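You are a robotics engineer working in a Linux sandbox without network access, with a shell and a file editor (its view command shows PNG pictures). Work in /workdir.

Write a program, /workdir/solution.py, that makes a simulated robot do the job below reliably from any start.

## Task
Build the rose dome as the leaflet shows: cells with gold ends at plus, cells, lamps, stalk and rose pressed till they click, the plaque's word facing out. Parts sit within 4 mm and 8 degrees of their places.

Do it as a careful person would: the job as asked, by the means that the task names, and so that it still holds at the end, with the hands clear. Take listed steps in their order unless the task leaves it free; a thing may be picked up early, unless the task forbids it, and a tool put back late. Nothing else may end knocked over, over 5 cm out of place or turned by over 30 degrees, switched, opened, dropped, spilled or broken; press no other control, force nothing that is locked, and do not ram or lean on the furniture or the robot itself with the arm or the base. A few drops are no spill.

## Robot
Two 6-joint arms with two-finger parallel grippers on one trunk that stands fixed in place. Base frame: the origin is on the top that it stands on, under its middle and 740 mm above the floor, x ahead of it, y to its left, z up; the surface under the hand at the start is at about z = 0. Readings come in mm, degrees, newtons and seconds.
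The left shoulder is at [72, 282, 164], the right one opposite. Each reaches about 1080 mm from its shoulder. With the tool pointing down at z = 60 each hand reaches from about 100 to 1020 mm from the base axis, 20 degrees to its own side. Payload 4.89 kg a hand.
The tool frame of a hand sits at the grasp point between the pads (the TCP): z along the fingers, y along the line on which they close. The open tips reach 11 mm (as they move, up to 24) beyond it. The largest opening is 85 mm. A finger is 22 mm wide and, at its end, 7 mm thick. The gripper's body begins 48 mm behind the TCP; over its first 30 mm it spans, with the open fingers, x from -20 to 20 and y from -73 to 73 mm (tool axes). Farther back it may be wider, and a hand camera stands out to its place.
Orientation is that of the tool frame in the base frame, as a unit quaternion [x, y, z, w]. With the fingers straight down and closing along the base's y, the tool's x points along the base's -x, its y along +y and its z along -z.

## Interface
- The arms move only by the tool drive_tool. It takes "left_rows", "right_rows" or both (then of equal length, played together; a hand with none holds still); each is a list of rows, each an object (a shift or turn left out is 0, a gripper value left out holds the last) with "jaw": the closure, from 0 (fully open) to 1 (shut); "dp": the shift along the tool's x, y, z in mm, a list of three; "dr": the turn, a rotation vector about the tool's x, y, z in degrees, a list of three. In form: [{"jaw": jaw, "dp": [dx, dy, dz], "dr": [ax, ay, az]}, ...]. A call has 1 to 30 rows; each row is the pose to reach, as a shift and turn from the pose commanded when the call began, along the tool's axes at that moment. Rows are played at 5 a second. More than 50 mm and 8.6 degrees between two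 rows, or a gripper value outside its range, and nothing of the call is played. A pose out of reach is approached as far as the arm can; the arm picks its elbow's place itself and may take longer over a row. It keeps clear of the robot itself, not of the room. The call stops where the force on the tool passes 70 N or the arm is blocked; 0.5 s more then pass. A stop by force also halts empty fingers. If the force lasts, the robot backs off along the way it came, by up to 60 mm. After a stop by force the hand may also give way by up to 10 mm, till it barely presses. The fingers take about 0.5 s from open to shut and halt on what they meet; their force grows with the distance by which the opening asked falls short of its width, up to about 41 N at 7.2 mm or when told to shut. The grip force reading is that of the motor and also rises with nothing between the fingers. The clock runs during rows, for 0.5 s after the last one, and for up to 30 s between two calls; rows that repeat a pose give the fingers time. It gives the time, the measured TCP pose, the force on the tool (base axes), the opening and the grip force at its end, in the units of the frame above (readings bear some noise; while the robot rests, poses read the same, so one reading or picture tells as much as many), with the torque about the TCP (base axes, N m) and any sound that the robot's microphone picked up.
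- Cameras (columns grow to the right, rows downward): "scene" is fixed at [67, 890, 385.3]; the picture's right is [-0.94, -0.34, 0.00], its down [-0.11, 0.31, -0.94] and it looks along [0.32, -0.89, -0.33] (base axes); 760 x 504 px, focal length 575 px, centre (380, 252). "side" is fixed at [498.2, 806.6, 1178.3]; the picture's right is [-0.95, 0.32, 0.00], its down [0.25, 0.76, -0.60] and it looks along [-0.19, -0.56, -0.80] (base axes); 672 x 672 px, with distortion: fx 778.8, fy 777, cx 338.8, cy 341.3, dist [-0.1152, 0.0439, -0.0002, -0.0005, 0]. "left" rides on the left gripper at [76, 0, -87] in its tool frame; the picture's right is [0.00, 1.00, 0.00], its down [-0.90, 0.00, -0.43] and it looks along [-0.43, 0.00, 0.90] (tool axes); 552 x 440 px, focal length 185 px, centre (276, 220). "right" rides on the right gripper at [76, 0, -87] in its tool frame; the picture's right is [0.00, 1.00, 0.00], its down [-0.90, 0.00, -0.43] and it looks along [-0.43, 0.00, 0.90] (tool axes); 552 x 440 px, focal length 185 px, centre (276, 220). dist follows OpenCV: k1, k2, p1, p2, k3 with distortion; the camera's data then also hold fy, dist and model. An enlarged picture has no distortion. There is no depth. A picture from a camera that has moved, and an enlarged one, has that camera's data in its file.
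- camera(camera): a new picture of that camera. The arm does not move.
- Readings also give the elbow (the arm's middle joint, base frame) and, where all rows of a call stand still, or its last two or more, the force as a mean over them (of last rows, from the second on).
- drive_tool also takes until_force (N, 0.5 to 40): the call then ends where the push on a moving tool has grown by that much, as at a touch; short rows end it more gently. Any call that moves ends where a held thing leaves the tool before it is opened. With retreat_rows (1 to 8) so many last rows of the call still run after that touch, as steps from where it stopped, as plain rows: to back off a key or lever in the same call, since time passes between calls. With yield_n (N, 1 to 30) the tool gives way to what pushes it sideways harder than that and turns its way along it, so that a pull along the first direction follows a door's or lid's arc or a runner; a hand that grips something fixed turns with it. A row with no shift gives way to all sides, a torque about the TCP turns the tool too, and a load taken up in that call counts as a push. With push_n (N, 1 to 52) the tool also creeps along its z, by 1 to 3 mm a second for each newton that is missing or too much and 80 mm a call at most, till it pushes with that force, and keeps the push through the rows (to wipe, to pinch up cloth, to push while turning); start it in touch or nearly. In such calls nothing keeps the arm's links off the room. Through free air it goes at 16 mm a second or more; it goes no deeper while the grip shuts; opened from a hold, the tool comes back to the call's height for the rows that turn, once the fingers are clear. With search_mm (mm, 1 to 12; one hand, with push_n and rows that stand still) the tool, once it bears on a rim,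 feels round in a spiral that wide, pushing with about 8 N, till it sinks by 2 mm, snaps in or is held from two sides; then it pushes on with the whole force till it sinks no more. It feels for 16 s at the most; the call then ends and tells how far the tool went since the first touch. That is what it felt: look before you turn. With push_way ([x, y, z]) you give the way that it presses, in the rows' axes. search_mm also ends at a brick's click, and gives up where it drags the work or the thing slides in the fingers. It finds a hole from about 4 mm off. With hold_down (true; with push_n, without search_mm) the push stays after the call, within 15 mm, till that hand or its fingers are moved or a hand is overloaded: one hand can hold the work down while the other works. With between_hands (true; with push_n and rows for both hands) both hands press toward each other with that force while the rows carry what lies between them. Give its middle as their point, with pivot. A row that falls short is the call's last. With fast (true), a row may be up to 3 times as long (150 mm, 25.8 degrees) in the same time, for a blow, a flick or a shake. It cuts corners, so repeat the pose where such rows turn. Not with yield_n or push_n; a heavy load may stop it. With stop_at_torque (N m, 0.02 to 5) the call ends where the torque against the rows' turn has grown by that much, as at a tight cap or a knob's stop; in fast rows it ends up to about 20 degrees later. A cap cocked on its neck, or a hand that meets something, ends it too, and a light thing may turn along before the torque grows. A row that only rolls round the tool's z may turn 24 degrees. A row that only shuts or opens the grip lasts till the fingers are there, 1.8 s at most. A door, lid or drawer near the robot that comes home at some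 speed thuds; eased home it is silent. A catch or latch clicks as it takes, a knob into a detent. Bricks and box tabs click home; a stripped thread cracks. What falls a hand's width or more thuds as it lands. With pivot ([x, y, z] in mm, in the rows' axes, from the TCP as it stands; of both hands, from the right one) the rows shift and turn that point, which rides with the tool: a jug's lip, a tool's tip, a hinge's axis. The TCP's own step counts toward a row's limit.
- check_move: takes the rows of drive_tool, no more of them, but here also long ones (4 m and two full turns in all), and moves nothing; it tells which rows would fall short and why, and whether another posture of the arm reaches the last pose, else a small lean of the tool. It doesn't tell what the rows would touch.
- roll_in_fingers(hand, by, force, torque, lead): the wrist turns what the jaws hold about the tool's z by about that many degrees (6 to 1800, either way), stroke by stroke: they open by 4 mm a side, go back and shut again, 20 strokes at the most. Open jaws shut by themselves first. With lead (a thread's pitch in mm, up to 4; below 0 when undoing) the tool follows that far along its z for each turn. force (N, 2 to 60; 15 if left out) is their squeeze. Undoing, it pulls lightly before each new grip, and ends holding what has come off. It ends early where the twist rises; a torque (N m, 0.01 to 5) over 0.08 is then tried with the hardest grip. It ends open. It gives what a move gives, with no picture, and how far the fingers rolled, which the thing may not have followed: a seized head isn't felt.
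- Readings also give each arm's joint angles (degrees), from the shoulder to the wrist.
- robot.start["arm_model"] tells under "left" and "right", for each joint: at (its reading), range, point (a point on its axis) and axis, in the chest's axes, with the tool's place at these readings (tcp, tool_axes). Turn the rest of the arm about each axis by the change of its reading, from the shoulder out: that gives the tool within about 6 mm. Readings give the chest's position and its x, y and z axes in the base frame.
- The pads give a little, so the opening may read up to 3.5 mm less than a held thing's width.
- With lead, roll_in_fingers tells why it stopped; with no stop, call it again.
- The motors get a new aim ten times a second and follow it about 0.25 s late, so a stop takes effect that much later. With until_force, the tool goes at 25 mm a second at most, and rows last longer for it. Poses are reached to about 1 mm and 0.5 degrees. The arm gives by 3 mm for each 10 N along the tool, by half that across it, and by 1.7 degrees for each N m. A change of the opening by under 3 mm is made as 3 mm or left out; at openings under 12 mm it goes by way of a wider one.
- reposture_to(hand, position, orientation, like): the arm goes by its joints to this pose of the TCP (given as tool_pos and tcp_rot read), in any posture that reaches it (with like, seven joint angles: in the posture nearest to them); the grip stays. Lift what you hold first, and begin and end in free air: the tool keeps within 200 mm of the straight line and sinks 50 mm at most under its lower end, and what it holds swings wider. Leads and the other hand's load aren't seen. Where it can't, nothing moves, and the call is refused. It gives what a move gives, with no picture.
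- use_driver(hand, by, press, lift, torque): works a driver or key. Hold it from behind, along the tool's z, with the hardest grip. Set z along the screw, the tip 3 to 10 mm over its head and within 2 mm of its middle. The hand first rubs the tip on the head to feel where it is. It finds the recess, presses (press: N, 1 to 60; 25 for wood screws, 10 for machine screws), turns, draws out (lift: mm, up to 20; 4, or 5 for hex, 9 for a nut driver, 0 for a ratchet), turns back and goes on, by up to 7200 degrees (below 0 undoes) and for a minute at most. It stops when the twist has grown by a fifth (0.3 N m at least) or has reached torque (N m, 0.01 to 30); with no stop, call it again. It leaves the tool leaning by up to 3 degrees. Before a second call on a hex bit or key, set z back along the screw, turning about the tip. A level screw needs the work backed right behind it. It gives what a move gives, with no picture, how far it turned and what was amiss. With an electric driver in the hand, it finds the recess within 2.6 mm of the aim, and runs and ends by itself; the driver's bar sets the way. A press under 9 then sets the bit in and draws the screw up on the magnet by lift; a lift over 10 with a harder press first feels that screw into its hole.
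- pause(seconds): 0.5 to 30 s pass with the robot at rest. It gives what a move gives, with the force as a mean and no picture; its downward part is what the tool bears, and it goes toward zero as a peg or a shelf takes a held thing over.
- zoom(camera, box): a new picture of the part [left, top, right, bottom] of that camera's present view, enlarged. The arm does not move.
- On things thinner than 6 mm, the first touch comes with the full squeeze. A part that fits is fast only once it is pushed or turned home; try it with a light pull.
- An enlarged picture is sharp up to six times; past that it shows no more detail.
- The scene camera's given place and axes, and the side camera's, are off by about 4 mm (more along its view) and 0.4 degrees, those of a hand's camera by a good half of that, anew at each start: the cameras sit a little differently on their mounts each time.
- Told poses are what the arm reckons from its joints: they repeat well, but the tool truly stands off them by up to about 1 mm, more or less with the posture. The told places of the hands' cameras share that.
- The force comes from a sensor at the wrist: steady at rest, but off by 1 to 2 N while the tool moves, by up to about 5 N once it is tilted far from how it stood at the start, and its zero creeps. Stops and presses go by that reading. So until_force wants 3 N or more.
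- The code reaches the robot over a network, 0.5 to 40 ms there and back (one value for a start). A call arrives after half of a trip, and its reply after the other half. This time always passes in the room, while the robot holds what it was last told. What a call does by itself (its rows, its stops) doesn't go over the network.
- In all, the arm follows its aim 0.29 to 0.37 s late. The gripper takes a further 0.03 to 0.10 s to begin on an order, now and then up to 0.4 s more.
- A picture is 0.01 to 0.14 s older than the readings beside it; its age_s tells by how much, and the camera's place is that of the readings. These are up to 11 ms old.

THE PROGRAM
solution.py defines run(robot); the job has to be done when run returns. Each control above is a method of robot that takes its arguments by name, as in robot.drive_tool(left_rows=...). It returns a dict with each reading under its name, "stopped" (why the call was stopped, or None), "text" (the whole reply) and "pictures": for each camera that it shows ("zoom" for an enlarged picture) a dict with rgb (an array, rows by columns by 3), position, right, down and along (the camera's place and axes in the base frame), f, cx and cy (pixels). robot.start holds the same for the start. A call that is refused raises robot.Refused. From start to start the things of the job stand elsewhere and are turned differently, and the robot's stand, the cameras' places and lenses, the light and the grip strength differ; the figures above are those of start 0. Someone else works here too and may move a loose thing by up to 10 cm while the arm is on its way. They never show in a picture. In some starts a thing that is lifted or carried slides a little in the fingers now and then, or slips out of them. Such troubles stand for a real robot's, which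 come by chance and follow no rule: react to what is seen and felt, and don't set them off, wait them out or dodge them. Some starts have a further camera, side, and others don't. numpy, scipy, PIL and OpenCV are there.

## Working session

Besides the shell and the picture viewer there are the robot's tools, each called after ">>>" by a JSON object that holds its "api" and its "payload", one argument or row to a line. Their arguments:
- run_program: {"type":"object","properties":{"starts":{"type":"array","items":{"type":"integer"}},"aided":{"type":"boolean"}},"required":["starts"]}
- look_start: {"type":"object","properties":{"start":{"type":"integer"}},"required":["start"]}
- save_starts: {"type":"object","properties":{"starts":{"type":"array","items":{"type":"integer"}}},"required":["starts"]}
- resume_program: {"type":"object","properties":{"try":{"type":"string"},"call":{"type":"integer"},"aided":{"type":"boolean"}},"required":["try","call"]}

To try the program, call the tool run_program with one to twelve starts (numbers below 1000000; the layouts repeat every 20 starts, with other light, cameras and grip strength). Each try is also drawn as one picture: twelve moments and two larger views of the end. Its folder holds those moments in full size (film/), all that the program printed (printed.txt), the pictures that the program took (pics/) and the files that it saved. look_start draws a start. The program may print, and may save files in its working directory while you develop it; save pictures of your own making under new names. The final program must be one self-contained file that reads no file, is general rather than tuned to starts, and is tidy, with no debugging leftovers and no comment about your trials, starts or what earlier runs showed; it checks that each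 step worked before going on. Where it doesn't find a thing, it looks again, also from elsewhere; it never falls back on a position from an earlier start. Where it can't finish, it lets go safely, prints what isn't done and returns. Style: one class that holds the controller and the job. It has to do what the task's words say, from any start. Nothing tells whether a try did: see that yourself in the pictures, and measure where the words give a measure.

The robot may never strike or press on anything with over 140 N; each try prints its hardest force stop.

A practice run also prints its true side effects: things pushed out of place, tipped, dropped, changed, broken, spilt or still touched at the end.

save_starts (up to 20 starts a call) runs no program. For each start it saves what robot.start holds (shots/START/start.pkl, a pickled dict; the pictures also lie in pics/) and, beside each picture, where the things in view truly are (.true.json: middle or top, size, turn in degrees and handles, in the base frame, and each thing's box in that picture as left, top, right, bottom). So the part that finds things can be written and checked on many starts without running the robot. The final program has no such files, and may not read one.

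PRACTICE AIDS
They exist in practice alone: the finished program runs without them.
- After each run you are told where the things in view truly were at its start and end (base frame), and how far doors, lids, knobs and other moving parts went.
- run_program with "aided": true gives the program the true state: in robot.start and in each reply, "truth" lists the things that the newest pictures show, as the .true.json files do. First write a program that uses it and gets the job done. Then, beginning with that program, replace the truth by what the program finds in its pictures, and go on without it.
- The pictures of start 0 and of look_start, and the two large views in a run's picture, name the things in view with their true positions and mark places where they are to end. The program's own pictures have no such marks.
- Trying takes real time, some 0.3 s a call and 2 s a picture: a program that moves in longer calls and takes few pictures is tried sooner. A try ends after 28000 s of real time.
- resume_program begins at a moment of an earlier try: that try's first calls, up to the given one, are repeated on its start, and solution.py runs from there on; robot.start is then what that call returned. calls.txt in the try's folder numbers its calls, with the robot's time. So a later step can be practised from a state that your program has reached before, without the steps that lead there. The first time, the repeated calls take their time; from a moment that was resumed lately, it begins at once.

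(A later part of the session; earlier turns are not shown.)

```bash
cd /workdir && ls && wc -l src/*.py && cat src/a_head.py src/b_parts.py
```

```text
dev
mk.sh
pics
runs
shots
solution.py
src
start0
tools_dump.py
  153 src/a_head.py
  209 src/b_parts.py
  255 src/b_vision.py
  209 src/c_motion.py
  169 src/d_look.py
  304 src/e_job.py
    3 src/z_run.py
 1302 total
"""Builds the rose dome: cells, moss deck, lamps, stalk, leaf collar, rose, plaque and glass dome.

Lengths are in mm, angles in degrees, forces in N. A pose is a 4x4 matrix in the robot's base frame.
"""
import itertools
from types import SimpleNamespace

import cv2
import numpy as np
from scipy.spatial.transform import Rotation

X, Y, Z = np.eye(3)
HANDS = ("left", "right")
SIDE = {"left": 1, "right": -1}
OTHER = {"left": "right", "right": "left"}


# ---------------------------------------------------------------- geometry

def unit(v):
    v = np.asarray(v, float)
    return v / np.maximum(np.linalg.norm(v, axis=-1, keepdims=True), 1e-9)


def length(v):
    return np.linalg.norm(v, axis=-1)


def heading(angle):
    return np.array([np.cos(np.radians(angle)), np.sin(np.radians(angle)), 0.0])


def bearing(v):
    return np.degrees(np.arctan2(v[1], v[0]))


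def angle_between(a, b):
    return np.degrees(np.arccos(np.clip(unit(a) @ unit(b), -1, 1)))


def wrap(angle, period=360):
    return (angle + period / 2) % period - period / 2


def shift(*v):
    pose = np.eye(4)
    pose[:3, 3] = v if len(v) == 3 else v[0]
    return pose


def turn(axis, angle=1.0):
    """Rotation about the axis by the angle times the axis' length."""
    pose = np.eye(4)
    pose[:3, :3] = cv2.Rodrigues(np.radians(np.asarray(axis, float) * angle))[0]
    return pose


def frame(origin, z, x):
    """Pose at the origin with the given z axis and its x axis as near to x as can be."""
    z = unit(z)
    y = unit(np.cross(z, x))
    pose = shift(origin)
    pose[:3, :3] = np.column_stack([np.cross(y, z), y, z])
    return pose


def inverse(pose):
    back = np.eye(4)
    back[:3, :3] = pose[:3, :3].T
    back[:3, 3] = -pose[:3, :3].T @ pose[:3, 3]
    return back


def place(pose, points=(0, 0, 0)):
    return np.asarray(points, float) @ pose[:3, :3].T + pose[:3, 3]


def twist(pose):
    """Shift and rotation vector of a pose."""
    return pose[:3, 3].copy(), Rotation.from_matrix(pose[:3, :3]).as_rotvec(degrees=True)


def between(start, goal, step=40.0):
    """Poses along the straight line to the goal, the start left out."""
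    move, spin = twist(inverse(start) @ goal)
    count = int(max(1, np.ceil(length(move) / step), np.ceil(length(spin) / 7.0)))
    return [start @ shift(move * k / count) @ turn(spin, k / count) for k in range(1, count + 1)]


def thinned(poses, count):
    return [poses[int(round(k))] for k in np.linspace(0, len(poses) - 1, min(count, len(poses)) + 1)[1:]]


def raised(pose, height):
    return shift(0, 0, height) @ pose


def drawn_back(tool, distance):
    return tool @ shift(0, 0, -distance)


def moved_spheres(pose, spheres):
    return np.column_stack([place(pose, spheres[:, :3]), spheres[:, 3]])


def lathe(*profile, at=(0, 0)):
    """Points on circles given as (radius, height)."""
    around = np.linspace(0, 2 * np.pi, 60, endpoint=False)
    return np.vstack([np.column_stack([at[0] + r * np.cos(around), at[1] + r * np.sin(around), np.full(60, z)])
                      for r, z in profile])


def cuboid(xs, ys, zs):
    return np.array(list(itertools.product(xs, ys, zs)), float)


# ---------------------------------------------------------------- the hand

PAD, TIP, WIDEST = 11.0, 24.0, 85.0


def tool_down(point, yaw=0.0, lean=0.0):
    """Tool pose with the fingers down and the camera behind them as seen along the yaw."""
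    return shift(point) @ turn(Z, yaw) @ turn(Y, 180.0 - lean)


def finger_reach(opening):
    """How far the finger tips stand beyond the TCP."""
    return np.interp(opening, [0, 9, 17, 25, 34.4, 51, 68.5, 85], [23.8, 24.2, 24.1, 23.8, 23, 20.7, 16.9, 10.8])


def finger_spheres(opening):
    """Small spheres (x, y, z, radius) that outline the fingers in the tool's frame."""
    section = [(0, 0, 0), (3.2, 0, 0), (6.4, 0, 0), (0, 6, 1), (6.4, 6, 1), (12.8, 6, 1),
               (0, 14, 1.5), (12.8, 14, 1.5), (0, 25, 1.5), (12.8, 25, 1.5), (14, 36, 6)]
    return np.array([(x, side * (opening / 2 + out), finger_reach(opening) - back, radius)
                     for x in np.linspace(-PAD, PAD, 5) for side in (1, -1) for out, back, radius in section])


def gripper_spheres(opening):
    knuckle = 41 + 11 * opening / WIDEST
    return np.array([(0, y, -63, 22) for y in (-knuckle, -20, 20, knuckle)]
                    + [(0, 0, -105, 44), (45, 0, -100, 22), (80, 0, -98, 26)], float)


def finger_solids(opening):
    """Convex pieces that cover the fingers as their camera sees them."""
    half, tip, across = opening / 2, finger_reach(opening), (-PAD - 0.5, PAD + 0.5)
    pieces = [cuboid(across, (half - 0.3, half + 7), (tip + 0.4, tip - 38)),
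              cuboid(across, (half, half + 13.5), (tip - 5, tip - 38)),
              np.vstack([cuboid((-14, 14), (half + 4, half + 26), (tip - 24,)), cuboid((-20, 20), (12, 75), (-55,))])]
    return [piece * (1, side, 1) for piece in pieces for side in (1, -1)]


# ---------------------------------------------------------------- the kit

def solid(colour, points, count=40, slack=0.25):
    """A convex piece of a part. slack: how far its true outline may stray from the model's."""
    return SimpleNamespace(colour=colour, points=points, count=count, slack=slack, sign=1, flat=0)


def patch(colour, points, count=20, sign=1, slack=0.25):
    """A level patch that is seen from above; with sign=-1 it is a gap in that colour."""
    return SimpleNamespace(colour=colour, points=points, count=count, slack=slack, sign=sign, flat=1)


def leaf(way):
    along = np.array([6.5, 11, 17, 24, 32, 40, 49.3])
    half = np.array([2.2, 7.6, 11.5, 13.5, 12.6, 8.8, 0])
    rise = np.array([2.9, 4.8, 7.3, 9.5, 9.8, 10, 8.4])
    return np.vstack([np.column_stack([way * along, side * half, rise]) for side in (1, -1)])


def post(radius, low, high, at=(0, 0), bore=None):
    return (*at, 0, 0, radius, low, high, radius - bore if bore else np.inf)


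def slab(half, low, high, at=(0, 0)):
    return (*at, *half, 0, low, high, np.inf)


def pinch(low, lean=0, across=0.0, skew=0):
    """Tool pose in a part's frame, with the finger tips' lowest corner at the height low.

    The tool leans in the plane of its pads and is skewed out of it; the part's axis passes the tips
    by across off their middle.
    """
    tool = turn(X, skew) @ tool_down((0, 0, 0), 0, lean) @ shift(-across, 0, -TIP)
    return raised(tool, low - place(tool, [(-PAD, 0, TIP), (PAD, 0, TIP)])[:, 2].min())


def pinch_standing(low, leans, price=0.0):
    return [(price, pinch(low, lean, 7 * np.tan(np.radians(lean)))) for lean in leans]


def pinch_lying(low, radius, prices):
    """Slanted grips of a lying rod that stay off what it lies on and let the rod be set upright."""
    return [(price, pinch(low, lean, (radius - 1.2) / np.cos(np.radians(lean)) - PAD)) for lean, price in prices.items()]


def pinch_across(height, depth, price=0.0):
    """Grips square to the axis, with the finger tips that far past it."""
    return [(price, drawn_back(tool_down((0, 0, height), 0, 90), TIP - depth) @ turn(Z, roll)) for roll in (0, 180)]


def pinch_ends(size, depth, aside):
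    """Grips of a rod by its two ends, with the pads' middle that far beside its axis."""
    tool = shift(0, aside, size / 2) @ drawn_back(tool_down((0, 0, 0), 0, 90), TIP - depth)
    return [(2.5, tool @ turn(Z, roll), size) for roll in (90, -90)]


def kind_of(name, shapes, hull, **traits):
    """A kind of thing, in a frame whose z is its axis and points up once it is fitted.

    colour, contrasts, breadth, area, marked, spot: the patch that it makes in a picture, the shapes that make it and
    their middle. rests: how it may lie (attitude, height of the spot, yaws to the patch's long axis).
    hull: posts and slabs that hold it. spins: the turns about its axis that leave it as it is.
    grips: (price, tool pose). width: between the pads. squeeze, release: the openings that hold it and free it.
    entry: how far over its seat it meets the rim of what takes it. hover: from how high it must come straight down.
    """
    usual = dict(contrasts=(0.5,), marked=(0,), spread=(20, 20, 8, 20, 20, 40), spins=range(0, 360, 15), spot=(0, 0, 0),
                 grips=(), laid=UPRIGHT, squeeze=0, feel=4, early=0, clicks=False, press=0, hover=30)
    kind = SimpleNamespace(name=name, shapes=shapes, hull=np.array(hull, float), **{**usual, **traits})
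    kind.grips = [(*grip, kind.width)[:3] for grip in kind.grips]
    kind.round = len(kind.spins) > 2
    kind.skin = np.vstack([shape.points[::3] if len(shape.points) > 20 else shape.points for shape in shapes])
    kind.size = np.ptp(kind.skin, axis=0).max()
    return kind


def board_of(name, blocks, others):
    shapes = [patch("light", cuboid((x - 15, x + 15), (y - 15, y + 15), (20,)), 24) for x, y in blocks]
    hull = [slab((150, 120), 0, BOARD), *[slab((15, 15), 0, 20, at) for at in blocks], *others]
    return kind_of(name, [solid("dark", cuboid((-150, 150), (-120, 120), (0, BOARD)), 120, 0.5), *shapes], hull,
                   colour="dark", face=shift(0, 0, BOARD), half=(150, 120))


BOARD = 8
SOCKETS = (-36, 0, 36)
BAYS = (28, -28)
UPRIGHT, LYING = np.eye(4), turn(Y, 90)
EITHER_WAY, ANY_WAY = (0, 180), range(0, 360, 45)
ON_TABLE = (20, 20, 0.01, 0.01, 0.01, 20)

LEAFLET = SimpleNamespace(colour="white", face=turn(Y, -54) @ shift(163, 0, 0), half=(163, 210), height=265, depth=200)
BOARDS = {
    "left": board_of("parts board", [(-45, 45), (-45, -45)],
                     [slab((13, 3), 0, 16, (-110, y)) for y in (-61, -29, 29, 61)]),
    "right": board_of("trimmings board", [(-25, 75)],
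                      [post(2.5, 0, 21, (-25, -35)), post(2.5, 0, 21, (-105, 70)), slab((7, 18), 0, 18, (-105, -40))])}

BASE = kind_of("base", [
    solid("walnut", lathe((69.6, 0), (69.6, 27), (66.8, 30)), 90),
    solid("walnut", cuboid((-31.7, 31.7), (-96.6, -60), (0, 16)), 50),
    patch("dark", cuboid((-25.8, 25.8), (-87.35, -84.6), (16,)), 24),
    *[patch("dark", lathe((2.75 if x == 0 else 2.2, 30), at=(x, 0)), 14) for x in SOCKETS],
    *[patch("light", cuboid((26 * x, 29 * x), (21.5 * y, 34.5 * y), (20.1,)), 10) for x in (1, -1) for y in (1, -1)]],
    [post(70, 0, 6), post(70, 0, 24, bore=49), post(70, 0, 30, bore=61), slab((32, 14), 0, 16, (0, -83)),
     *[post(8, 0, 30, (x, 0)) for x in SOCKETS]],
    colour="redwood", breadth=190, area=(9000, 24000), marked=(0, 1), spot=(0, -8, 18), spins=(0,),
    rests=[(UPRIGHT, 14, range(0, 360, 15))], spread=ON_TABLE)
CELL = kind_of("cell", [
    solid("blue", lathe((6.95, -25), (6.95, 10.75)), 60),
    solid("brass", lathe((6.95, 10.75), (6.95, 23.6)), 30)],
    [post(7, -25, 25)],
    colour="blue", breadth=40, area=(120, 750), spot=(0, 0, -7), rests=[(LYING, 7, EITHER_WAY)],
    spins=np.arange(0, 360, 7.5), grips=pinch_across(0, 4.5) + pinch_across(0, 3, 2),
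    laid=LYING, width=14, release=17.5, early=6, entry=13.5, inside=8.5, clicks=True)
DECK = kind_of("deck", [
    solid("green", lathe((52.55, 0.8), (52.55, 3.9)), 90),
    solid("green", lathe((15, 3.9), (15, 18))),
    patch("green", lathe((8.45, 18.2)), 20, sign=-1),
    *[patch("green", lathe((8.7, 3.9), at=(x, 0)), 24, sign=-1) for x in (-35.9, 35.9)]],
    [post(53, 0, 4), post(15, 4, 18)],
    colour="green", breadth=150, area=(4500, 11000), spot=(0, 0, 4), spins=EITHER_WAY,
    rests=[(UPRIGHT, 6, range(0, 180, 15))],
    grips=[(abs(yaw) / 90, turn(Z, yaw) @ pinch(7)) for yaw in range(-90, 90, 15)], width=30, release=40, entry=6, inside=3)
LAMP = kind_of("lamp", [
    solid("white", lathe((7, 9.9), (7, 24)), 44),
    solid("white", lathe((0.9, 0.2), (1.7, 1.7), (1.7, 9.9)), 16, 0.4),
    solid("brass", lathe((5, 24), (4.7, 27), (1.8, 29)), 24)],
    [post(2, 0, 10), post(7, 10, 24), post(5, 24, 29)],
    colour="white", contrasts=(0.4, 0.9), breadth=26, area=(70, 400), spot=(0, 0, 16.5), rests=[(LYING, 7, ANY_WAY)],
    spread=(20, 20, 8, 5, 5, 40),
    grips=pinch_lying(9.2, 7, {30: 0, 38: 0.4, 24: 0.5, 46: 1.2}) + pinch_standing(12, (0,))
    + pinch_across(17, 4) + pinch_across(11, 4, 1) + pinch_across(23, 4, 1) + pinch_ends(29, 4, 6) + pinch_ends(29, 4, -6),
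    laid=LYING, width=14, release=22, entry=10, inside=7, clicks=True, feel=10, press=45)
STALK = kind_of("stalk", [
    solid("green", lathe((6.4, 10.8), (6.4, 35)), 44),
    solid("green", lathe((2.4, 35), (2.4, 72.7), (1, 75.7)), 50)],
    [post(6.5, 10, 35), post(2.5, 0, 76)],
    colour="green", breadth=40, area=(80, 800), marked=(0, 1), spot=(0, 0, 34),
    rests=[(UPRIGHT, 40, (0,)), (LYING, 6, EITHER_WAY)],
    grips=pinch_standing(24, (0, 15, -15)) + pinch_lying(23, 6.4, {30: 1, 38: 1.4}) + pinch_across(24, 4),
    laid=LYING, width=13, release=26, entry=10, inside=7, clicks=True, feel=10, press=45, hover=35)
COLLAR = kind_of("collar", [
    solid("green", lathe((6.6, 0), (6.6, 16.2)), 40),
    *[solid("green", leaf(way), 36, 0.5) for way in (1, -1)],
    patch("dark", lathe((2.7, 16.2)), 20)],
    [post(6.5, 0, 16), *[post(r, 4, 11, (x, 0)) for x, r in ((-38, 11), (-22, 13.5), (22, 13.5), (38, 11))]],
    colour="green", breadth=60, area=(450, 2300), marked=(0, 1, 2), spot=(0, 0, 8), spins=EITHER_WAY,
    rests=[(UPRIGHT, 8, (0,)), (turn(X, 55), 8, EITHER_WAY), (turn(Y, 15), 8, EITHER_WAY)],
    grips=[(0, pinch(5.5)), (1, pinch(8)), *[(2, pinch(11, skew=skew)) for skew in (20, -20)]],
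    width=13, release=26, entry=42, inside=3, hover=55)
ROSE = kind_of("rose", [
    solid("red", lathe((10, 12), (15.7, 19), (20.7, 28), (23.4, 38), (23.7, 45), (20.9, 51)), 60, 1.2),
    solid("green", lathe((8.3, 0), (8.3, 11)), 50)],
    [post(8.5, 0, 12), post(25, 12, 53)],
    colour="red", breadth=90, area=(1000, 2600), spot=(0, 0, 35), spread=(20, 20, 8, 2, 2, 40),
    rests=[(UPRIGHT, 35, (0,)), (turn(Y, 65), 24, ANY_WAY)],
    grips=pinch_standing(27, (0,)) + pinch_standing(23, (15, -15, 30, -30, 45), 0.3),
    width=50, squeeze=44, release=62, entry=11, inside=7.5, clicks=True, press=20)
PLAQUE = kind_of("plaque", [
    solid("brass", cuboid((-24.85, 24.85), (-1.05, 1.05), (0.3, 27.9)), 90),
    solid(None, cuboid((-19, 19), (-7, 7), (0, 10)))],
    [slab((25, 1), 0, 28)],
    colour="brass", contrasts=(0.4,), breadth=60, area=(50, 1600), spot=(0, 0, 19), spins=(0,),
    rests=[(UPRIGHT, 23, (0,)), (turn(X, 90), 1, (0,))],
    grips=[(0, turn(Z, yaw) @ pinch(13.5, lean)) for yaw in EITHER_WAY for lean in (20, -20, 28, -28, 36, -36, 44, -44)],
    width=2, release=6, entry=10, inside=3.5)
DOME = kind_of("dome", [
    solid("brass", lathe((10.7, 142.7), (10.7, 156.9), (5, 160)), 40, 0.4),
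    solid("brass", lathe((59.3, 1.7), (59.3, 9.3)), 100)],
    [post(60, 0, 125), post(45, 125, 143), post(11, 143, 160)],
    colour="brass", contrasts=(0.4,), breadth=60, area=(150, 800), spot=(0, 0, 151), rests=[(UPRIGHT, 153, (0,))],
    grips=pinch_standing(143, (0,)), width=21.5, release=40, entry=6, inside=3, hover=130)
PARTS = (DOME, DECK, ROSE, COLLAR, CELL, STALK, LAMP, PLAQUE)

PARKING_SPOT = (250, 200, 650)
SURVEY_SPOTS = ((340, 270, 450), (400, 120, 420), (400, 400, 420))
CAMERA_PLAY = (1.6, 1.6, 3.2, 0.25, 0.25, 0.25)
IN_FINGERS = (2, 0.8, 2, 1, 5, 1)
APPROACH, LIFT = 45, 40
STIFFNESS, HARDEST_PRESS = 2.7, 48
SURE, WORD_CONTRAST = 0.45, 0.15
ATTEMPTS = 10


def spot_of(thing):
    return place(thing.pose, thing.kind.spot)


def hands_for(thing):
    """Both hands, the nearer first."""
    return HANDS if spot_of(thing)[1] > 0 else HANDS[::-1]


def distance_to(thing, points):
    """How far the points are from the thing's hull; below zero inside it."""
    local, hull = place(inverse(thing.pose), points)[:, None], thing.kind.hull
    aside = abs(local[..., :2] - hull[:, :2]) - hull[:, 2:4]
    out = length(np.maximum(aside, 0)) + np.minimum(aside.max(-1), 0) - hull[:, 4]
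    out = np.maximum(out, -out - hull[:, 7])
    over = np.maximum(hull[:, 5] - local[..., 2], local[..., 2] - hull[:, 6])
    return np.where((out > 0) & (over > 0), np.hypot(out, over), np.maximum(out, over)).min(1)


def centred(grip, planned):
    """The grip as the closing pads leave it: as planned across them, as it was along them."""
    move = place(grip) - place(planned)
    return shift(move * (1, 0, 1)) @ planned
```

```bash
cd /workdir && cat src/c_motion.py src/e_job.py src/z_run.py
```

```text
class RoseDomeBuilder:
    """The controller of the two arms and the job that they do. A step that fails raises RuntimeError."""

    def __init__(self, robot):
        self.robot = robot
        self.reply = robot.start
        self.arm = {hand: self.arm_geometry(hand) for hand in HANDS}
        self.aim = {hand: self.measured(hand) for hand in HANDS}
        self.lens = {hand: robot.start["pictures"][hand] for hand in HANDS}
        self.mount = {hand: inverse(self.aim[hand]) @ camera_pose(self.lens[hand]) for hand in HANDS}
        self.mount_error = {hand: np.eye(4) for hand in HANDS}
        self.gains = {}
        self.clicks = 0
        self.leaflet = None
        self.boards = {}
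        self.base = None
        self.loose = []
        self.fitted = []
        self.held = {hand: None for hand in HANDS}
        self.wanted = {kind.name: 2 if kind in (CELL, LAMP) else 1 for kind in PARTS}
        self.sought = None
        self.mistaken = []
        self.tried = []
        self.failed_grasps = []

    # ------------------------------------------------------------ arms and obstacles

    def arm_geometry(self, hand):
        model = self.robot.start["arm_model"][hand]
        point, axis = np.array(model["point"]), np.array(model["axis"])
        across = axis[1]
        return SimpleNamespace(
            foot=point[0] + self.robot.start["chest position"],
            offset=(point[5] - point[0]) @ across,
            upper=length(np.cross(point[3] - point[1], across)),
            fore=length(np.cross(point[4] - point[3], across)),
            wrist=abs((point[6] - point[5]) @ axis[5]),
            tool=abs((np.array(model["tcp"]) - point[5]) @ axis[6]),
            roll_limit=model["range"][6][1] - 4)

    def wrist_axes(self, hand, point, along):
        """Wrist centre, the axis that shoulder and elbow turn about, and the axis of the fifth joint."""
        arm = self.arm[hand]
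        centre = point - arm.tool * along
        out = (centre - arm.foot)[:2]
        swing = np.degrees(np.arcsin(np.clip(arm.offset / length(out), -1, 1)))
        across = heading(bearing(out) - swing + 90)
        return centre, across, unit(np.cross(along, across))

    def roll_of(self, hand, pose):
        fifth = self.wrist_axes(hand, pose[:3, 3], pose[:3, 2])[2]
        return np.degrees(np.arctan2(-fifth @ pose[:3, 1], -fifth @ pose[:3, 0]))

    def rolled(self, hand, point, along, roll):
        return frame(point, along, -self.wrist_axes(hand, point, along)[2]) @ turn(Z, -roll)

    def arm_spheres(self, hand, pose, opening):
        """Spheres that cover the arm behind the fingers, or None where the arm can't take the pose."""
        arm = self.arm[hand]
        centre, across, fifth = self.wrist_axes(hand, pose[:3, 3], pose[:3, 2])
        knuckle = centre - arm.wrist * fifth
        wrist = knuckle - arm.offset * across
        span = wrist - arm.foot
        far = length(span)
        if (not 150 < far < arm.upper + arm.fore - 8 or span @ np.cross(across, Z) < 60
                or abs(across @ pose[:3, 2]) > 0.93 or abs(self.roll_of(hand, pose)) > arm.roll_limit):
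            return None
        ahead = (arm.upper ** 2 - arm.fore ** 2 + far ** 2) / (2 * far)
        elbow = arm.foot + unit(span) * ahead + unit(np.cross(span, across)) * np.sqrt(arm.upper ** 2 - ahead ** 2)
        links = np.vstack([np.linspace(a, b, n) for a, b, n in (
            (elbow, wrist, 8), (wrist, knuckle, 3), (knuckle, centre, 3), (centre, place(pose, -150 * Z), 3))])
        return np.vstack([np.column_stack([links, np.full(len(links), 58.0)]), moved_spheres(pose, gripper_spheres(opening))])

    def things(self):
        """The kind and pose of all that is known to stand on the table."""
        known = [*self.boards.values(), *self.loose] + ([self.base] if self.base else [])
        return known + [SimpleNamespace(kind=part.kind, pose=self.base.pose @ part.seat) for part in self.fitted]

    def gaps(self, point, ignore=None):
        """How far the points are from the table, the leaflet, the wall behind it and the known things."""
        gap = point[:, 2]
        if self.leaflet is not None:
            up_slope, along, out = place(inverse(self.leaflet @ LEAFLET.face), point).T
            sheet = np.maximum.reduce([out, abs(along) - LEAFLET.half[1], point[:, 2] - LEAFLET.height])
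            gap = np.minimum.reduce([gap, sheet, LEAFLET.depth - place(inverse(self.leaflet), point)[:, 0]])
        for thing in self.things():
            if thing is not ignore:
                gap = np.minimum(gap, distance_to(thing, point))
        return gap

    def clearance(self, spheres, ignore=None):
        return (self.gaps(spheres[:, :3], ignore) - spheres[:, 3]).min()

    def arm_clear(self, hand, pose, opening, margin=3.0, ignore=None):
        spheres = self.arm_spheres(hand, pose, opening)
        return spheres is not None and self.clearance(spheres, ignore) > margin

    def free(self, hand, pose, opening, margin=10.0):
        """Whether the arm, the fingers and what they hold are all in free air."""
        spheres = finger_spheres(opening)
        if self.held[hand]:
            skin = place(self.held[hand].grip, self.held[hand].kind.skin)
            spheres = np.vstack([spheres, np.column_stack([skin, np.full(len(skin), 2.0)])])
        return self.arm_clear(hand, pose, opening, margin) and self.clearance(moved_spheres(pose, spheres)) > margin

    # ------------------------------------------------------------ motion

    def measured(self, hand):
        pose = shift(self.reply[hand + "_tool_pos"])
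        pose[:3, :3] = Rotation.from_quat(self.reply[hand + "_tcp_rot"]).as_matrix()
        return pose

    def width(self, hand):
        return self.reply[hand + "_width"]

    def push(self, hand):
        return self.reply[hand + "_contact_force"][2]

    def rows(self, hand, poses):
        """The poses as rows whose turns run on smoothly, also past half a turn."""
        rows, last = [], np.zeros(3)
        for pose in poses:
            move, spin = twist(inverse(self.aim[hand]) @ pose)
            last = min((spin, spin - 360 * unit(spin)), key=lambda way: length(way - last))
            rows.append({"dp": move.tolist(), "dr": last.tolist()})
        return rows

    def drive(self, hand, poses, opening=None, until_force=None):
        """Plays the poses; tells whether a touch ended the move."""
        options = {"until_force": until_force} if until_force else {}
        jaw = {} if opening is None else {"jaw": float(np.clip(1 - opening / WIDEST, 0, 1))}
        for first in range(0, len(poses), 25):
            start, chunk = self.aim[hand], poses[first:first + 25]
            self.reply = self.robot.drive_tool(**{hand + "_rows": [{**row, **jaw} for row in self.rows(hand, chunk)]}, **options)
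            self.clicks += "snap" in str(self.reply.get("heard", ""))
            stop = self.reply["stopped"] or ("out of reach" if "out of reach" in self.reply["text"] else None)
            if stop and "lies on the row" in stop:
                way = unit(place(chunk[-1]) - place(start))
                self.aim[hand] = shift(way * ((place(self.measured(hand)) - place(start)) @ way)) @ start
                return True
            if stop:
                self.aim[hand] = self.measured(hand)
                raise RuntimeError("the %s hand was stopped: %s" % (hand, stop))
            self.aim[hand] = chunk[-1]
        return False

    def move(self, hand, goal, step=20.0, **options):
        return self.drive(hand, between(self.aim[hand], goal, step) + [goal], **options)

    def feel(self, hand, force):
        """Pushes down and feels round in a spiral; tells whether the held part sank in."""
        self.reply = self.robot.drive_tool(**{hand + "_rows": self.rows(hand, [self.aim[hand]] * 3)},
                                           push_n=force, search_mm=4, push_way=(-self.aim[hand][2, :3]).tolist())
        self.clicks += "snap" in str(self.reply.get("heard", ""))
        self.aim[hand] = self.measured(hand)
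        return "it sank" in str(self.reply["stopped"])

    def set_opening(self, hand, opening):
        self.drive(hand, [self.aim[hand]] * 4, opening=opening)

    def crossing(self, hand, start, goal):
        """Poses that swing round the arm's foot and keep the last joint inside its range."""
        foot = self.arm[hand].foot * (1, 1, 0)
        ends = np.array([[length((place(pose) - foot)[:2]), bearing(place(pose) - foot), pose[2, 3],
                          self.roll_of(hand, pose), *pose[:3, 2]] for pose in (start, goal)])

        def pose_at(share):
            radius, swing, height, roll, *along = ends[0] + share * (ends[1] - ends[0])
            return self.rolled(hand, foot + radius * heading(swing) + height * Z, unit(along), roll)

        knots = [pose_at(share) for share in np.linspace(0, 1, 9)]
        legs = [twist(inverse(a) @ b) for a, b in zip(knots, knots[1:])]
        count = int(np.ceil(8 * max(max(length(move) / 30, length(spin) / 7) for move, spin in legs) + 1e-6))
        return [pose_at(k / count) for k in range(1, count + 1)]

    def routes(self, hand, goal, opening):
        """Ways through free air, the lowest first: up, across and down."""
        start = self.aim[hand]
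        lowest = min(start[2, 3], goal[2, 3])
        for height in np.arange(lowest, max(start[2, 3], goal[2, 3], 400) + 30, 30):
            up, over = (raised(end, max(0, height - end[2, 3])) for end in (start, goal))
            across = self.crossing(hand, up, over)
            if all(self.free(hand, pose, opening) for pose in across[:-1]):
                yield (between(start, up, 30) if height > start[2, 3] else []) + across + between(over, goal, 30)

    def route(self, hand, goal, opening, then=()):
        """A way to the goal from which the further poses are in reach too, or None."""
        for route in itertools.islice(self.routes(hand, goal, opening), 0, 7, 3):
            text = self.robot.check_move(**{hand + "_rows": self.rows(hand, thinned(route, 16) + list(then))})["text"]
            if "every row is in reach" in text:
                return route
        return None

    def travel(self, hand, goal, opening=None):
        """Goes to the goal through free air; tells whether there was a way."""
        if length(np.concatenate(twist(inverse(self.aim[hand]) @ goal))) < 0.1 and opening is None:
            return True
        route = self.route(hand, goal, max(self.width(hand), opening or 0))
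        if route is not None:
            self.drive(hand, route + [goal] * 2, opening=opening)
            if length(place(self.measured(hand)) - place(goal)) > 2:
                self.aim[hand] = self.measured(hand)
                self.move(hand, goal)
        return route is not None

    def park(self, hand):
        return self.travel(hand, tool_down(np.multiply(PARKING_SPOT, (1, SIDE[hand], 1))))

    # ------------------------------------------------------------ planning

    def in_reach(self, hand, options):
        """The options, the cheapest first, whose poses the arm can go through."""
        refused = []
        for option in sorted(options, key=lambda option: option.price):
            wrist = place(drawn_back(option.tool, 200))
            if sum(length(wrist - other) < 20 for other in refused) < 2 and len(refused) < 16:
                self.park(OTHER[hand])
                if self.route(hand, option.poses[0], option.opening, option.poses[1:]):
                    yield option
                else:
                    refused.append(wrist)

    def effort(self, hand, tool):
        return angle_between(tool[:3, 2], -Z) / 40 + abs(self.roll_of(hand, tool)) / 200

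    def grasps(self, hand, thing):
        """The ways to take the thing where it lies."""
        kind, options = thing.kind, []
        for (style, (price, grip, width)), spin in itertools.product(enumerate(kind.grips), kind.spins):
            tool = thing.pose @ turn(Z, spin) @ grip
            poses = [drawn_back(tool, APPROACH), tool, raised(tool, LIFT)]
            if tool[2, 2] > -0.35 or not all(self.arm_clear(hand, pose, width + 12, ignore=thing) for pose in poses):
                continue
            price += self.effort(hand, tool) + 3 * sum(
                length(np.concatenate(twist(inverse(tool) @ other))) < 12 for other in self.failed_grasps)
            for play, narrow in ((12, 0), (7, 0.5), (4, 1.5)):
                gap = self.clearance(moved_spheres(tool, finger_spheres(width + play)), ignore=thing)
                if gap > -2.5:
                    options.append(SimpleNamespace(price=price + narrow + 2 * max(0, 0.5 - gap), tool=tool, poses=poses,
                                                   opening=width + play, style=style, width=width,
                                                   grip=inverse(turn(Z, spin) @ grip)))
                if gap > 0.5:
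                    break
        return options

    def placings(self, hand, kind, grip, pose):
        """The ways to bring a part that is held in this grip to the pose."""
        options = []
        for spin in kind.spins:
            tool = pose @ turn(Z, spin) @ inverse(grip)
            poses = [raised(tool, kind.hover), tool, drawn_back(tool, APPROACH)]
            if tool[2, 2] < -0.35 and all(self.arm_clear(hand, step, kind.release, margin=1.0) for step in poses):
                gap = self.clearance(moved_spheres(raised(tool, kind.early), finger_spheres(kind.release - 3)))
                if gap > -2.5:
                    options.append(SimpleNamespace(price=self.effort(hand, tool) + max(0, 0.5 - gap), tool=tool, poses=poses,
                                                   opening=kind.release, spin=spin))
        return options

    def placing(self, hand, kind, grip, pose):
        return next(self.in_reach(hand, self.placings(hand, kind, grip, pose)), None)

    def direct_grasp(self, hand, thing, seat, dearest=np.inf):
        """A grasp with which the part can be taken straight to its seat, or None."""
        kind, goal, options = thing.kind, self.base.pose @ seat, []
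        prices = {}
        for grasp in self.grasps(hand, thing):
            if grasp.style not in prices:
                prices[grasp.style] = min((way.price for way in self.placings(hand, kind, grasp.grip, goal)), default=np.inf)
            if grasp.price < dearest and prices[grasp.style] < np.inf:
                grasp.price += prices[grasp.style]
                options.append(grasp)
        return next((grasp for grasp in self.in_reach(hand, options) if self.placing(hand, kind, grasp.grip, goal)), None)

    def free_spots(self, hand, radius):
        """Level places with that much room on the hand's side, the handiest first."""
        disc = cuboid(np.arange(-radius, radius, 4), np.arange(-radius, radius, 4), (2,))
        disc = disc[length(disc) < radius]
        grid = cuboid(range(220, 500, 40), SIDE[hand] * np.arange(60, 500, 40), (0, BOARD))
        for spot in sorted(grid, key=lambda spot: length(spot - (380, 250 * SIDE[hand], 0))):
            if np.all(abs(self.gaps(spot + disc) - 2) < 0.5):
                yield spot

    def resting(self, hand, seat):
        """A way to lay the held part down from where it can be taken to its seat; failing that, any way."""
        kind, grip = self.held[hand].kind, self.held[hand].grip
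        spots = list(itertools.islice(self.free_spots(hand, kind.size / 2 + 22), 0, 12, 3))
        for handy, spot, yaw in itertools.product((True, False), spots, range(0, 360, 30)):
            pose = turn(Z, yaw) @ kind.laid
            pose = shift(spot - (*place(pose, kind.spot)[:2], place(pose, kind.skin)[:, 2].min())) @ pose
            if self.placings(hand, kind, grip, pose) and (
                    not handy or self.direct_grasp(hand, SimpleNamespace(kind=kind, pose=pose), seat, dearest=2.6)):
                way = self.placing(hand, kind, grip, pose)
                if way:
                    return way
        return None

    # ------------------------------------------------------------ handling a part

    def pick(self, hand, thing, grasp):
        """Takes the thing and lifts it, checking that it is still there and then that it is held."""
        kind = thing.kind
        if not self.travel(hand, grasp.poses[0], grasp.opening):
            raise RuntimeError("there is no way to the " + kind.name)
        view = self.look(hand, spot_of(thing), 1.3 * kind.size + 25)
        pose, support, _ = fit(kind, thing.pose, [view], (1.5, 1.5, 0.3, 0.5, 0.5, 2), (4, 2, 1.2))
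        if support < 0.35 or length(place(pose, kind.spot) - spot_of(thing)) > 3.5:
            raise RuntimeError("the %s is no longer where it was" % kind.name)
        tool = pose @ inverse(grasp.grip)
        self.failed_grasps.append(grasp.tool)
        if not self.move(hand, drawn_back(tool, 18), step=5, until_force=5):
            self.move(hand, tool, step=2, until_force=4)
        short = length(place(tool) - place(self.aim[hand]))
        if short > 2.5:
            raise RuntimeError("the fingers met something on their way to the " + kind.name)
        self.set_opening(hand, kind.squeeze)
        grip = inverse(self.measured(hand)) @ pose
        if not max(0.6, grasp.width - 3.5) < self.width(hand) < grasp.width + 4:
            raise RuntimeError("the fingers did not close on the " + kind.name)
        self.failed_grasps.pop()
        self.loose = [other for other in self.loose if other is not thing]
        self.held[hand] = SimpleNamespace(kind=kind, grip=centred(grip, grasp.grip), width=self.width(hand))
        self.move(hand, raised(self.aim[hand], LIFT), step=6)

    def holding(self, hand):
        return self.held[hand] is not None and self.width(hand) > max(0.6, self.held[hand].width - 7)

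    def check_grip(self, hand, view):
        """Measures how the part sits in the fingers."""
        held = self.held[hand]
        if not self.holding(hand):
            raise RuntimeError("the %s slipped out of the fingers" % held.kind.name)
        view.camera = inverse(view.tool) @ view.camera
        held.grip = fit(held.kind, held.grip, [view], IN_FINGERS, (6, 4, 2, 1.2))[0]

    def refit_base(self, hand):
        """Measures the base from where the hand stands; tells whether it is still in its place."""
        view = self.look(hand, place(self.base.pose, BASE.spot), 190, self.assembly(hand))
        pose, support, _ = fit(BASE, self.base.pose, [view], (3, 3, 0.01, 0.01, 0.01, 2), (8, 5, 3, 2, 1.2))
        if support > 0.4:
            self.base.pose = pose
        return support > 0.4

    def aim_at_base(self, hand):
        """Measures the held part and the base from where the hand stands."""
        held = self.held[hand]
        size = 1.3 * held.kind.size + 25
        self.check_grip(hand, self.look(hand, place(self.measured(hand) @ held.grip, held.kind.skin.mean(0)), size))
        return self.refit_base(hand)

    def insert(self, hand, seat):
        """Brings the held part to the seat and feels it in."""
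        held = self.held[hand]
        kind = held.kind
        for spot in SURVEY_SPOTS:
            way = self.placing(hand, kind, held.grip, self.base.pose @ seat)
            if way is None or not self.travel(hand, way.poses[0]):
                raise RuntimeError("the %s can't be brought to its place as it is held" % kind.name)
            if self.aim_at_base(hand):
                break
            self.survey(hand, spot)
        else:
            raise RuntimeError("the base is not to be seen")
        for _ in range(3):
            goal = self.base.pose @ seat @ turn(Z, way.spin) @ inverse(held.grip)
            above = max(kind.entry + 3, self.aim[hand][2, 3] - goal[2, 3])
            self.move(hand, raised(goal, above), step=5)
            if not self.move(hand, raised(goal, kind.entry + 3), step=5, until_force=4):
                self.move(hand, raised(goal, -3), step=1.2, until_force=4)
            if self.went_in(hand, kind, goal):
                return
            self.move(hand, raised(self.aim[hand], 15 + self.push(hand) / STIFFNESS), step=3)
            self.aim_at_base(hand)
        raise RuntimeError("the %s does not go into its place" % kind.name)

    def went_in(self, hand, kind, goal):
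        """Gets the part that has just touched past the rim and presses it as hard as it may; tells whether it is in."""
        height = lambda: self.measured(hand)[2, 3] - goal[2, 3]
        clicks = self.clicks
        inside = height() < kind.inside or (height() < kind.entry + 5 and self.feel(hand, kind.feel))
        if inside and self.clicks == clicks:
            self.press(hand, kind.press)
        return self.clicks > clicks or height() < kind.inside

    def press(self, hand, force):
        """Presses down step by step, up to that force; tells whether a click came."""
        clicks, start = self.clicks, self.measured(hand)[2, 3]
        while self.clicks == clicks and self.push(hand) < force and start - self.measured(hand)[2, 3] < 12:
            self.move(hand, raised(self.aim[hand], -2), step=1)
        return self.clicks > clicks

    def press_from_above(self, hand, kind, seat):
        """Clicks a part that lies in its place home with the shut finger tips."""
        self.set_opening(hand, 0)
        self.refit_base(hand)
        pose = self.base.pose @ seat
        top = np.append(pose[:2, 3], place(pose, kind.skin)[:, 2].max() + TIP)
        tool = tool_down(top, bearing(-self.aim[hand][:3, 0]))
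        self.move(hand, raised(tool, kind.entry + 8), step=8)
        self.move(hand, raised(tool, -3), step=1.5, until_force=4)
        self.press(hand, HARDEST_PRESS)
        self.move(hand, raised(tool, APPROACH), step=8)

    def let_go(self, hand, opening):
        """Eases off, opens the fingers and draws them back."""
        self.move(hand, raised(self.aim[hand], max(0, self.push(hand) - 2) / STIFFNESS), step=3)
        self.set_opening(hand, opening)
        self.held[hand] = None
        self.move(hand, drawn_back(self.aim[hand], APPROACH), step=8)

    def confirm(self, hand, kind, seat):
        """Looks whether the part sits in its place."""
        self.refit_base(hand)
        goal = self.base.pose @ seat
        view = self.look(hand, place(goal, kind.skin.mean(0)), 1.3 * kind.size + 25)
        pose, support, _ = fit(kind, goal, [view], (2, 2, 0.5, 2, 2, 4), (5, 3, 2, 1.2))
        return support

    def assemble(self, hand, kind, seat):
        """Puts the held part in its place and checks that it is home."""
        clicks = self.clicks
        self.insert(hand, seat)
        if kind.early:
            self.move(hand, raised(self.aim[hand], kind.early / 2), step=3)
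        self.let_go(hand, kind.release)
        self.fitted.append(SimpleNamespace(kind=kind, seat=seat))
        self.wanted[kind.name] -= 1
        if kind.clicks and self.clicks == clicks:
            self.press_from_above(hand, kind, seat)
        self.confirm(hand, kind, seat)

    def set_down(self, hand, seat):
        """Lays the held part on a free place."""
        kind = self.held[hand].kind
        way = self.resting(hand, seat)
        if way and self.travel(hand, way.poses[0]):
            self.move(hand, raised(way.tool, 8), step=5, until_force=4)
        self.move(hand, raised(self.aim[hand], -60), step=2, until_force=3)
        self.loose.append(SimpleNamespace(kind=kind, pose=self.measured(hand) @ self.held[hand].grip, score=1.0))
        self.let_go(hand, self.width(hand) + 10)

    # ------------------------------------------------------------ the job

    def find(self, kind):
        """Looks for a loose part of this kind, also from elsewhere, and picks the handiest."""
        self.sought = kind
        tried = lambda thing: sum(length(spot_of(thing) - point) < 20 for point in self.tried)
        known = lambda least: sorted((thing for thing in self.loose if thing.kind is kind and thing.score > least),
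                                     key=lambda thing: length(spot_of(thing) - place(self.base.pose)) + 300 * tried(thing))
        for spot in SURVEY_SPOTS:
            hands = hands_for(known(SURE)[0]) if known(SURE) else HANDS
            self.survey(hands[0], spot)
            if not known(SURE) or hands_for(known(SURE)[0]) != hands:
                self.survey(hands[1], spot)
            for thing in known(SURE) or known(0):
                self.tried.append(spot_of(thing))
                return thing
        raise RuntimeError("no %s is to be seen" % kind.name)

    def try_part(self, kind, seat):
        thing = self.find(kind)
        hands = hands_for(thing)
        if not self.examine(hands[0], thing):
            raise RuntimeError("the %s is not where it seemed to be" % kind.name)
        if kind is PLAQUE:
            self.face_word_out(hands[0], thing)
        for dearest, hand in itertools.product((3.5, 6), hands):
            grasp = self.direct_grasp(hand, thing, seat, dearest)
            if grasp:
                self.pick(hand, thing, grasp)
                self.assemble(hand, kind, seat)
                return True
        for hand in hands:
            grasp = next(self.in_reach(hand, self.grasps(hand, thing)), None)
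            if grasp:
                self.pick(hand, thing, grasp)
                self.set_down(hand, seat)
                return False
        raise RuntimeError("the %s can't be taken as it lies" % kind.name)

    def recover(self, seat):
        for hand in HANDS:
            if self.holding(hand):
                self.move(hand, raised(self.aim[hand], LIFT), step=8)
                self.set_down(hand, seat)
            self.held[hand] = None
            if self.aim[hand][2, 3] < 200:
                self.set_opening(hand, min(WIDEST, self.width(hand) + 8))
                self.move(hand, raised(self.aim[hand], LIFT), step=8)

    def fit_part(self, kind, seat):
        for _ in range(ATTEMPTS):
            try:
                if self.try_part(kind, seat):
                    return
            except RuntimeError as trouble:
                print(trouble)
                self.recover(seat)
        raise RuntimeError("the %s could not be fitted" % kind.name)

    def build(self):
        self.take_stock()
        self.calibrate("right")
        view = self.calibrate("left")[0]
        steps = [(CELL, frame((0, bay, 13.5), self.plus_end(view, bay) * X, -Z)) for bay in BAYS]
        steps += [(DECK, shift(0, 0, 24)), (LAMP, shift(SOCKETS[0], 0, 20)), (LAMP, shift(SOCKETS[2], 0, 20)),
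                  (STALK, shift(0, 0, 20)), (COLLAR, shift(0, 0, 54.5)), (ROSE, shift(0, 0, 85.5)),
                  (PLAQUE, shift(0, -86, 6)), (DOME, shift(0, 0, 24))]
        for kind, seat in steps:
            self.fit_part(kind, seat)
        for hand in HANDS:
            self.park(hand)


def run(robot):
    RoseDomeBuilder(robot).build()
```

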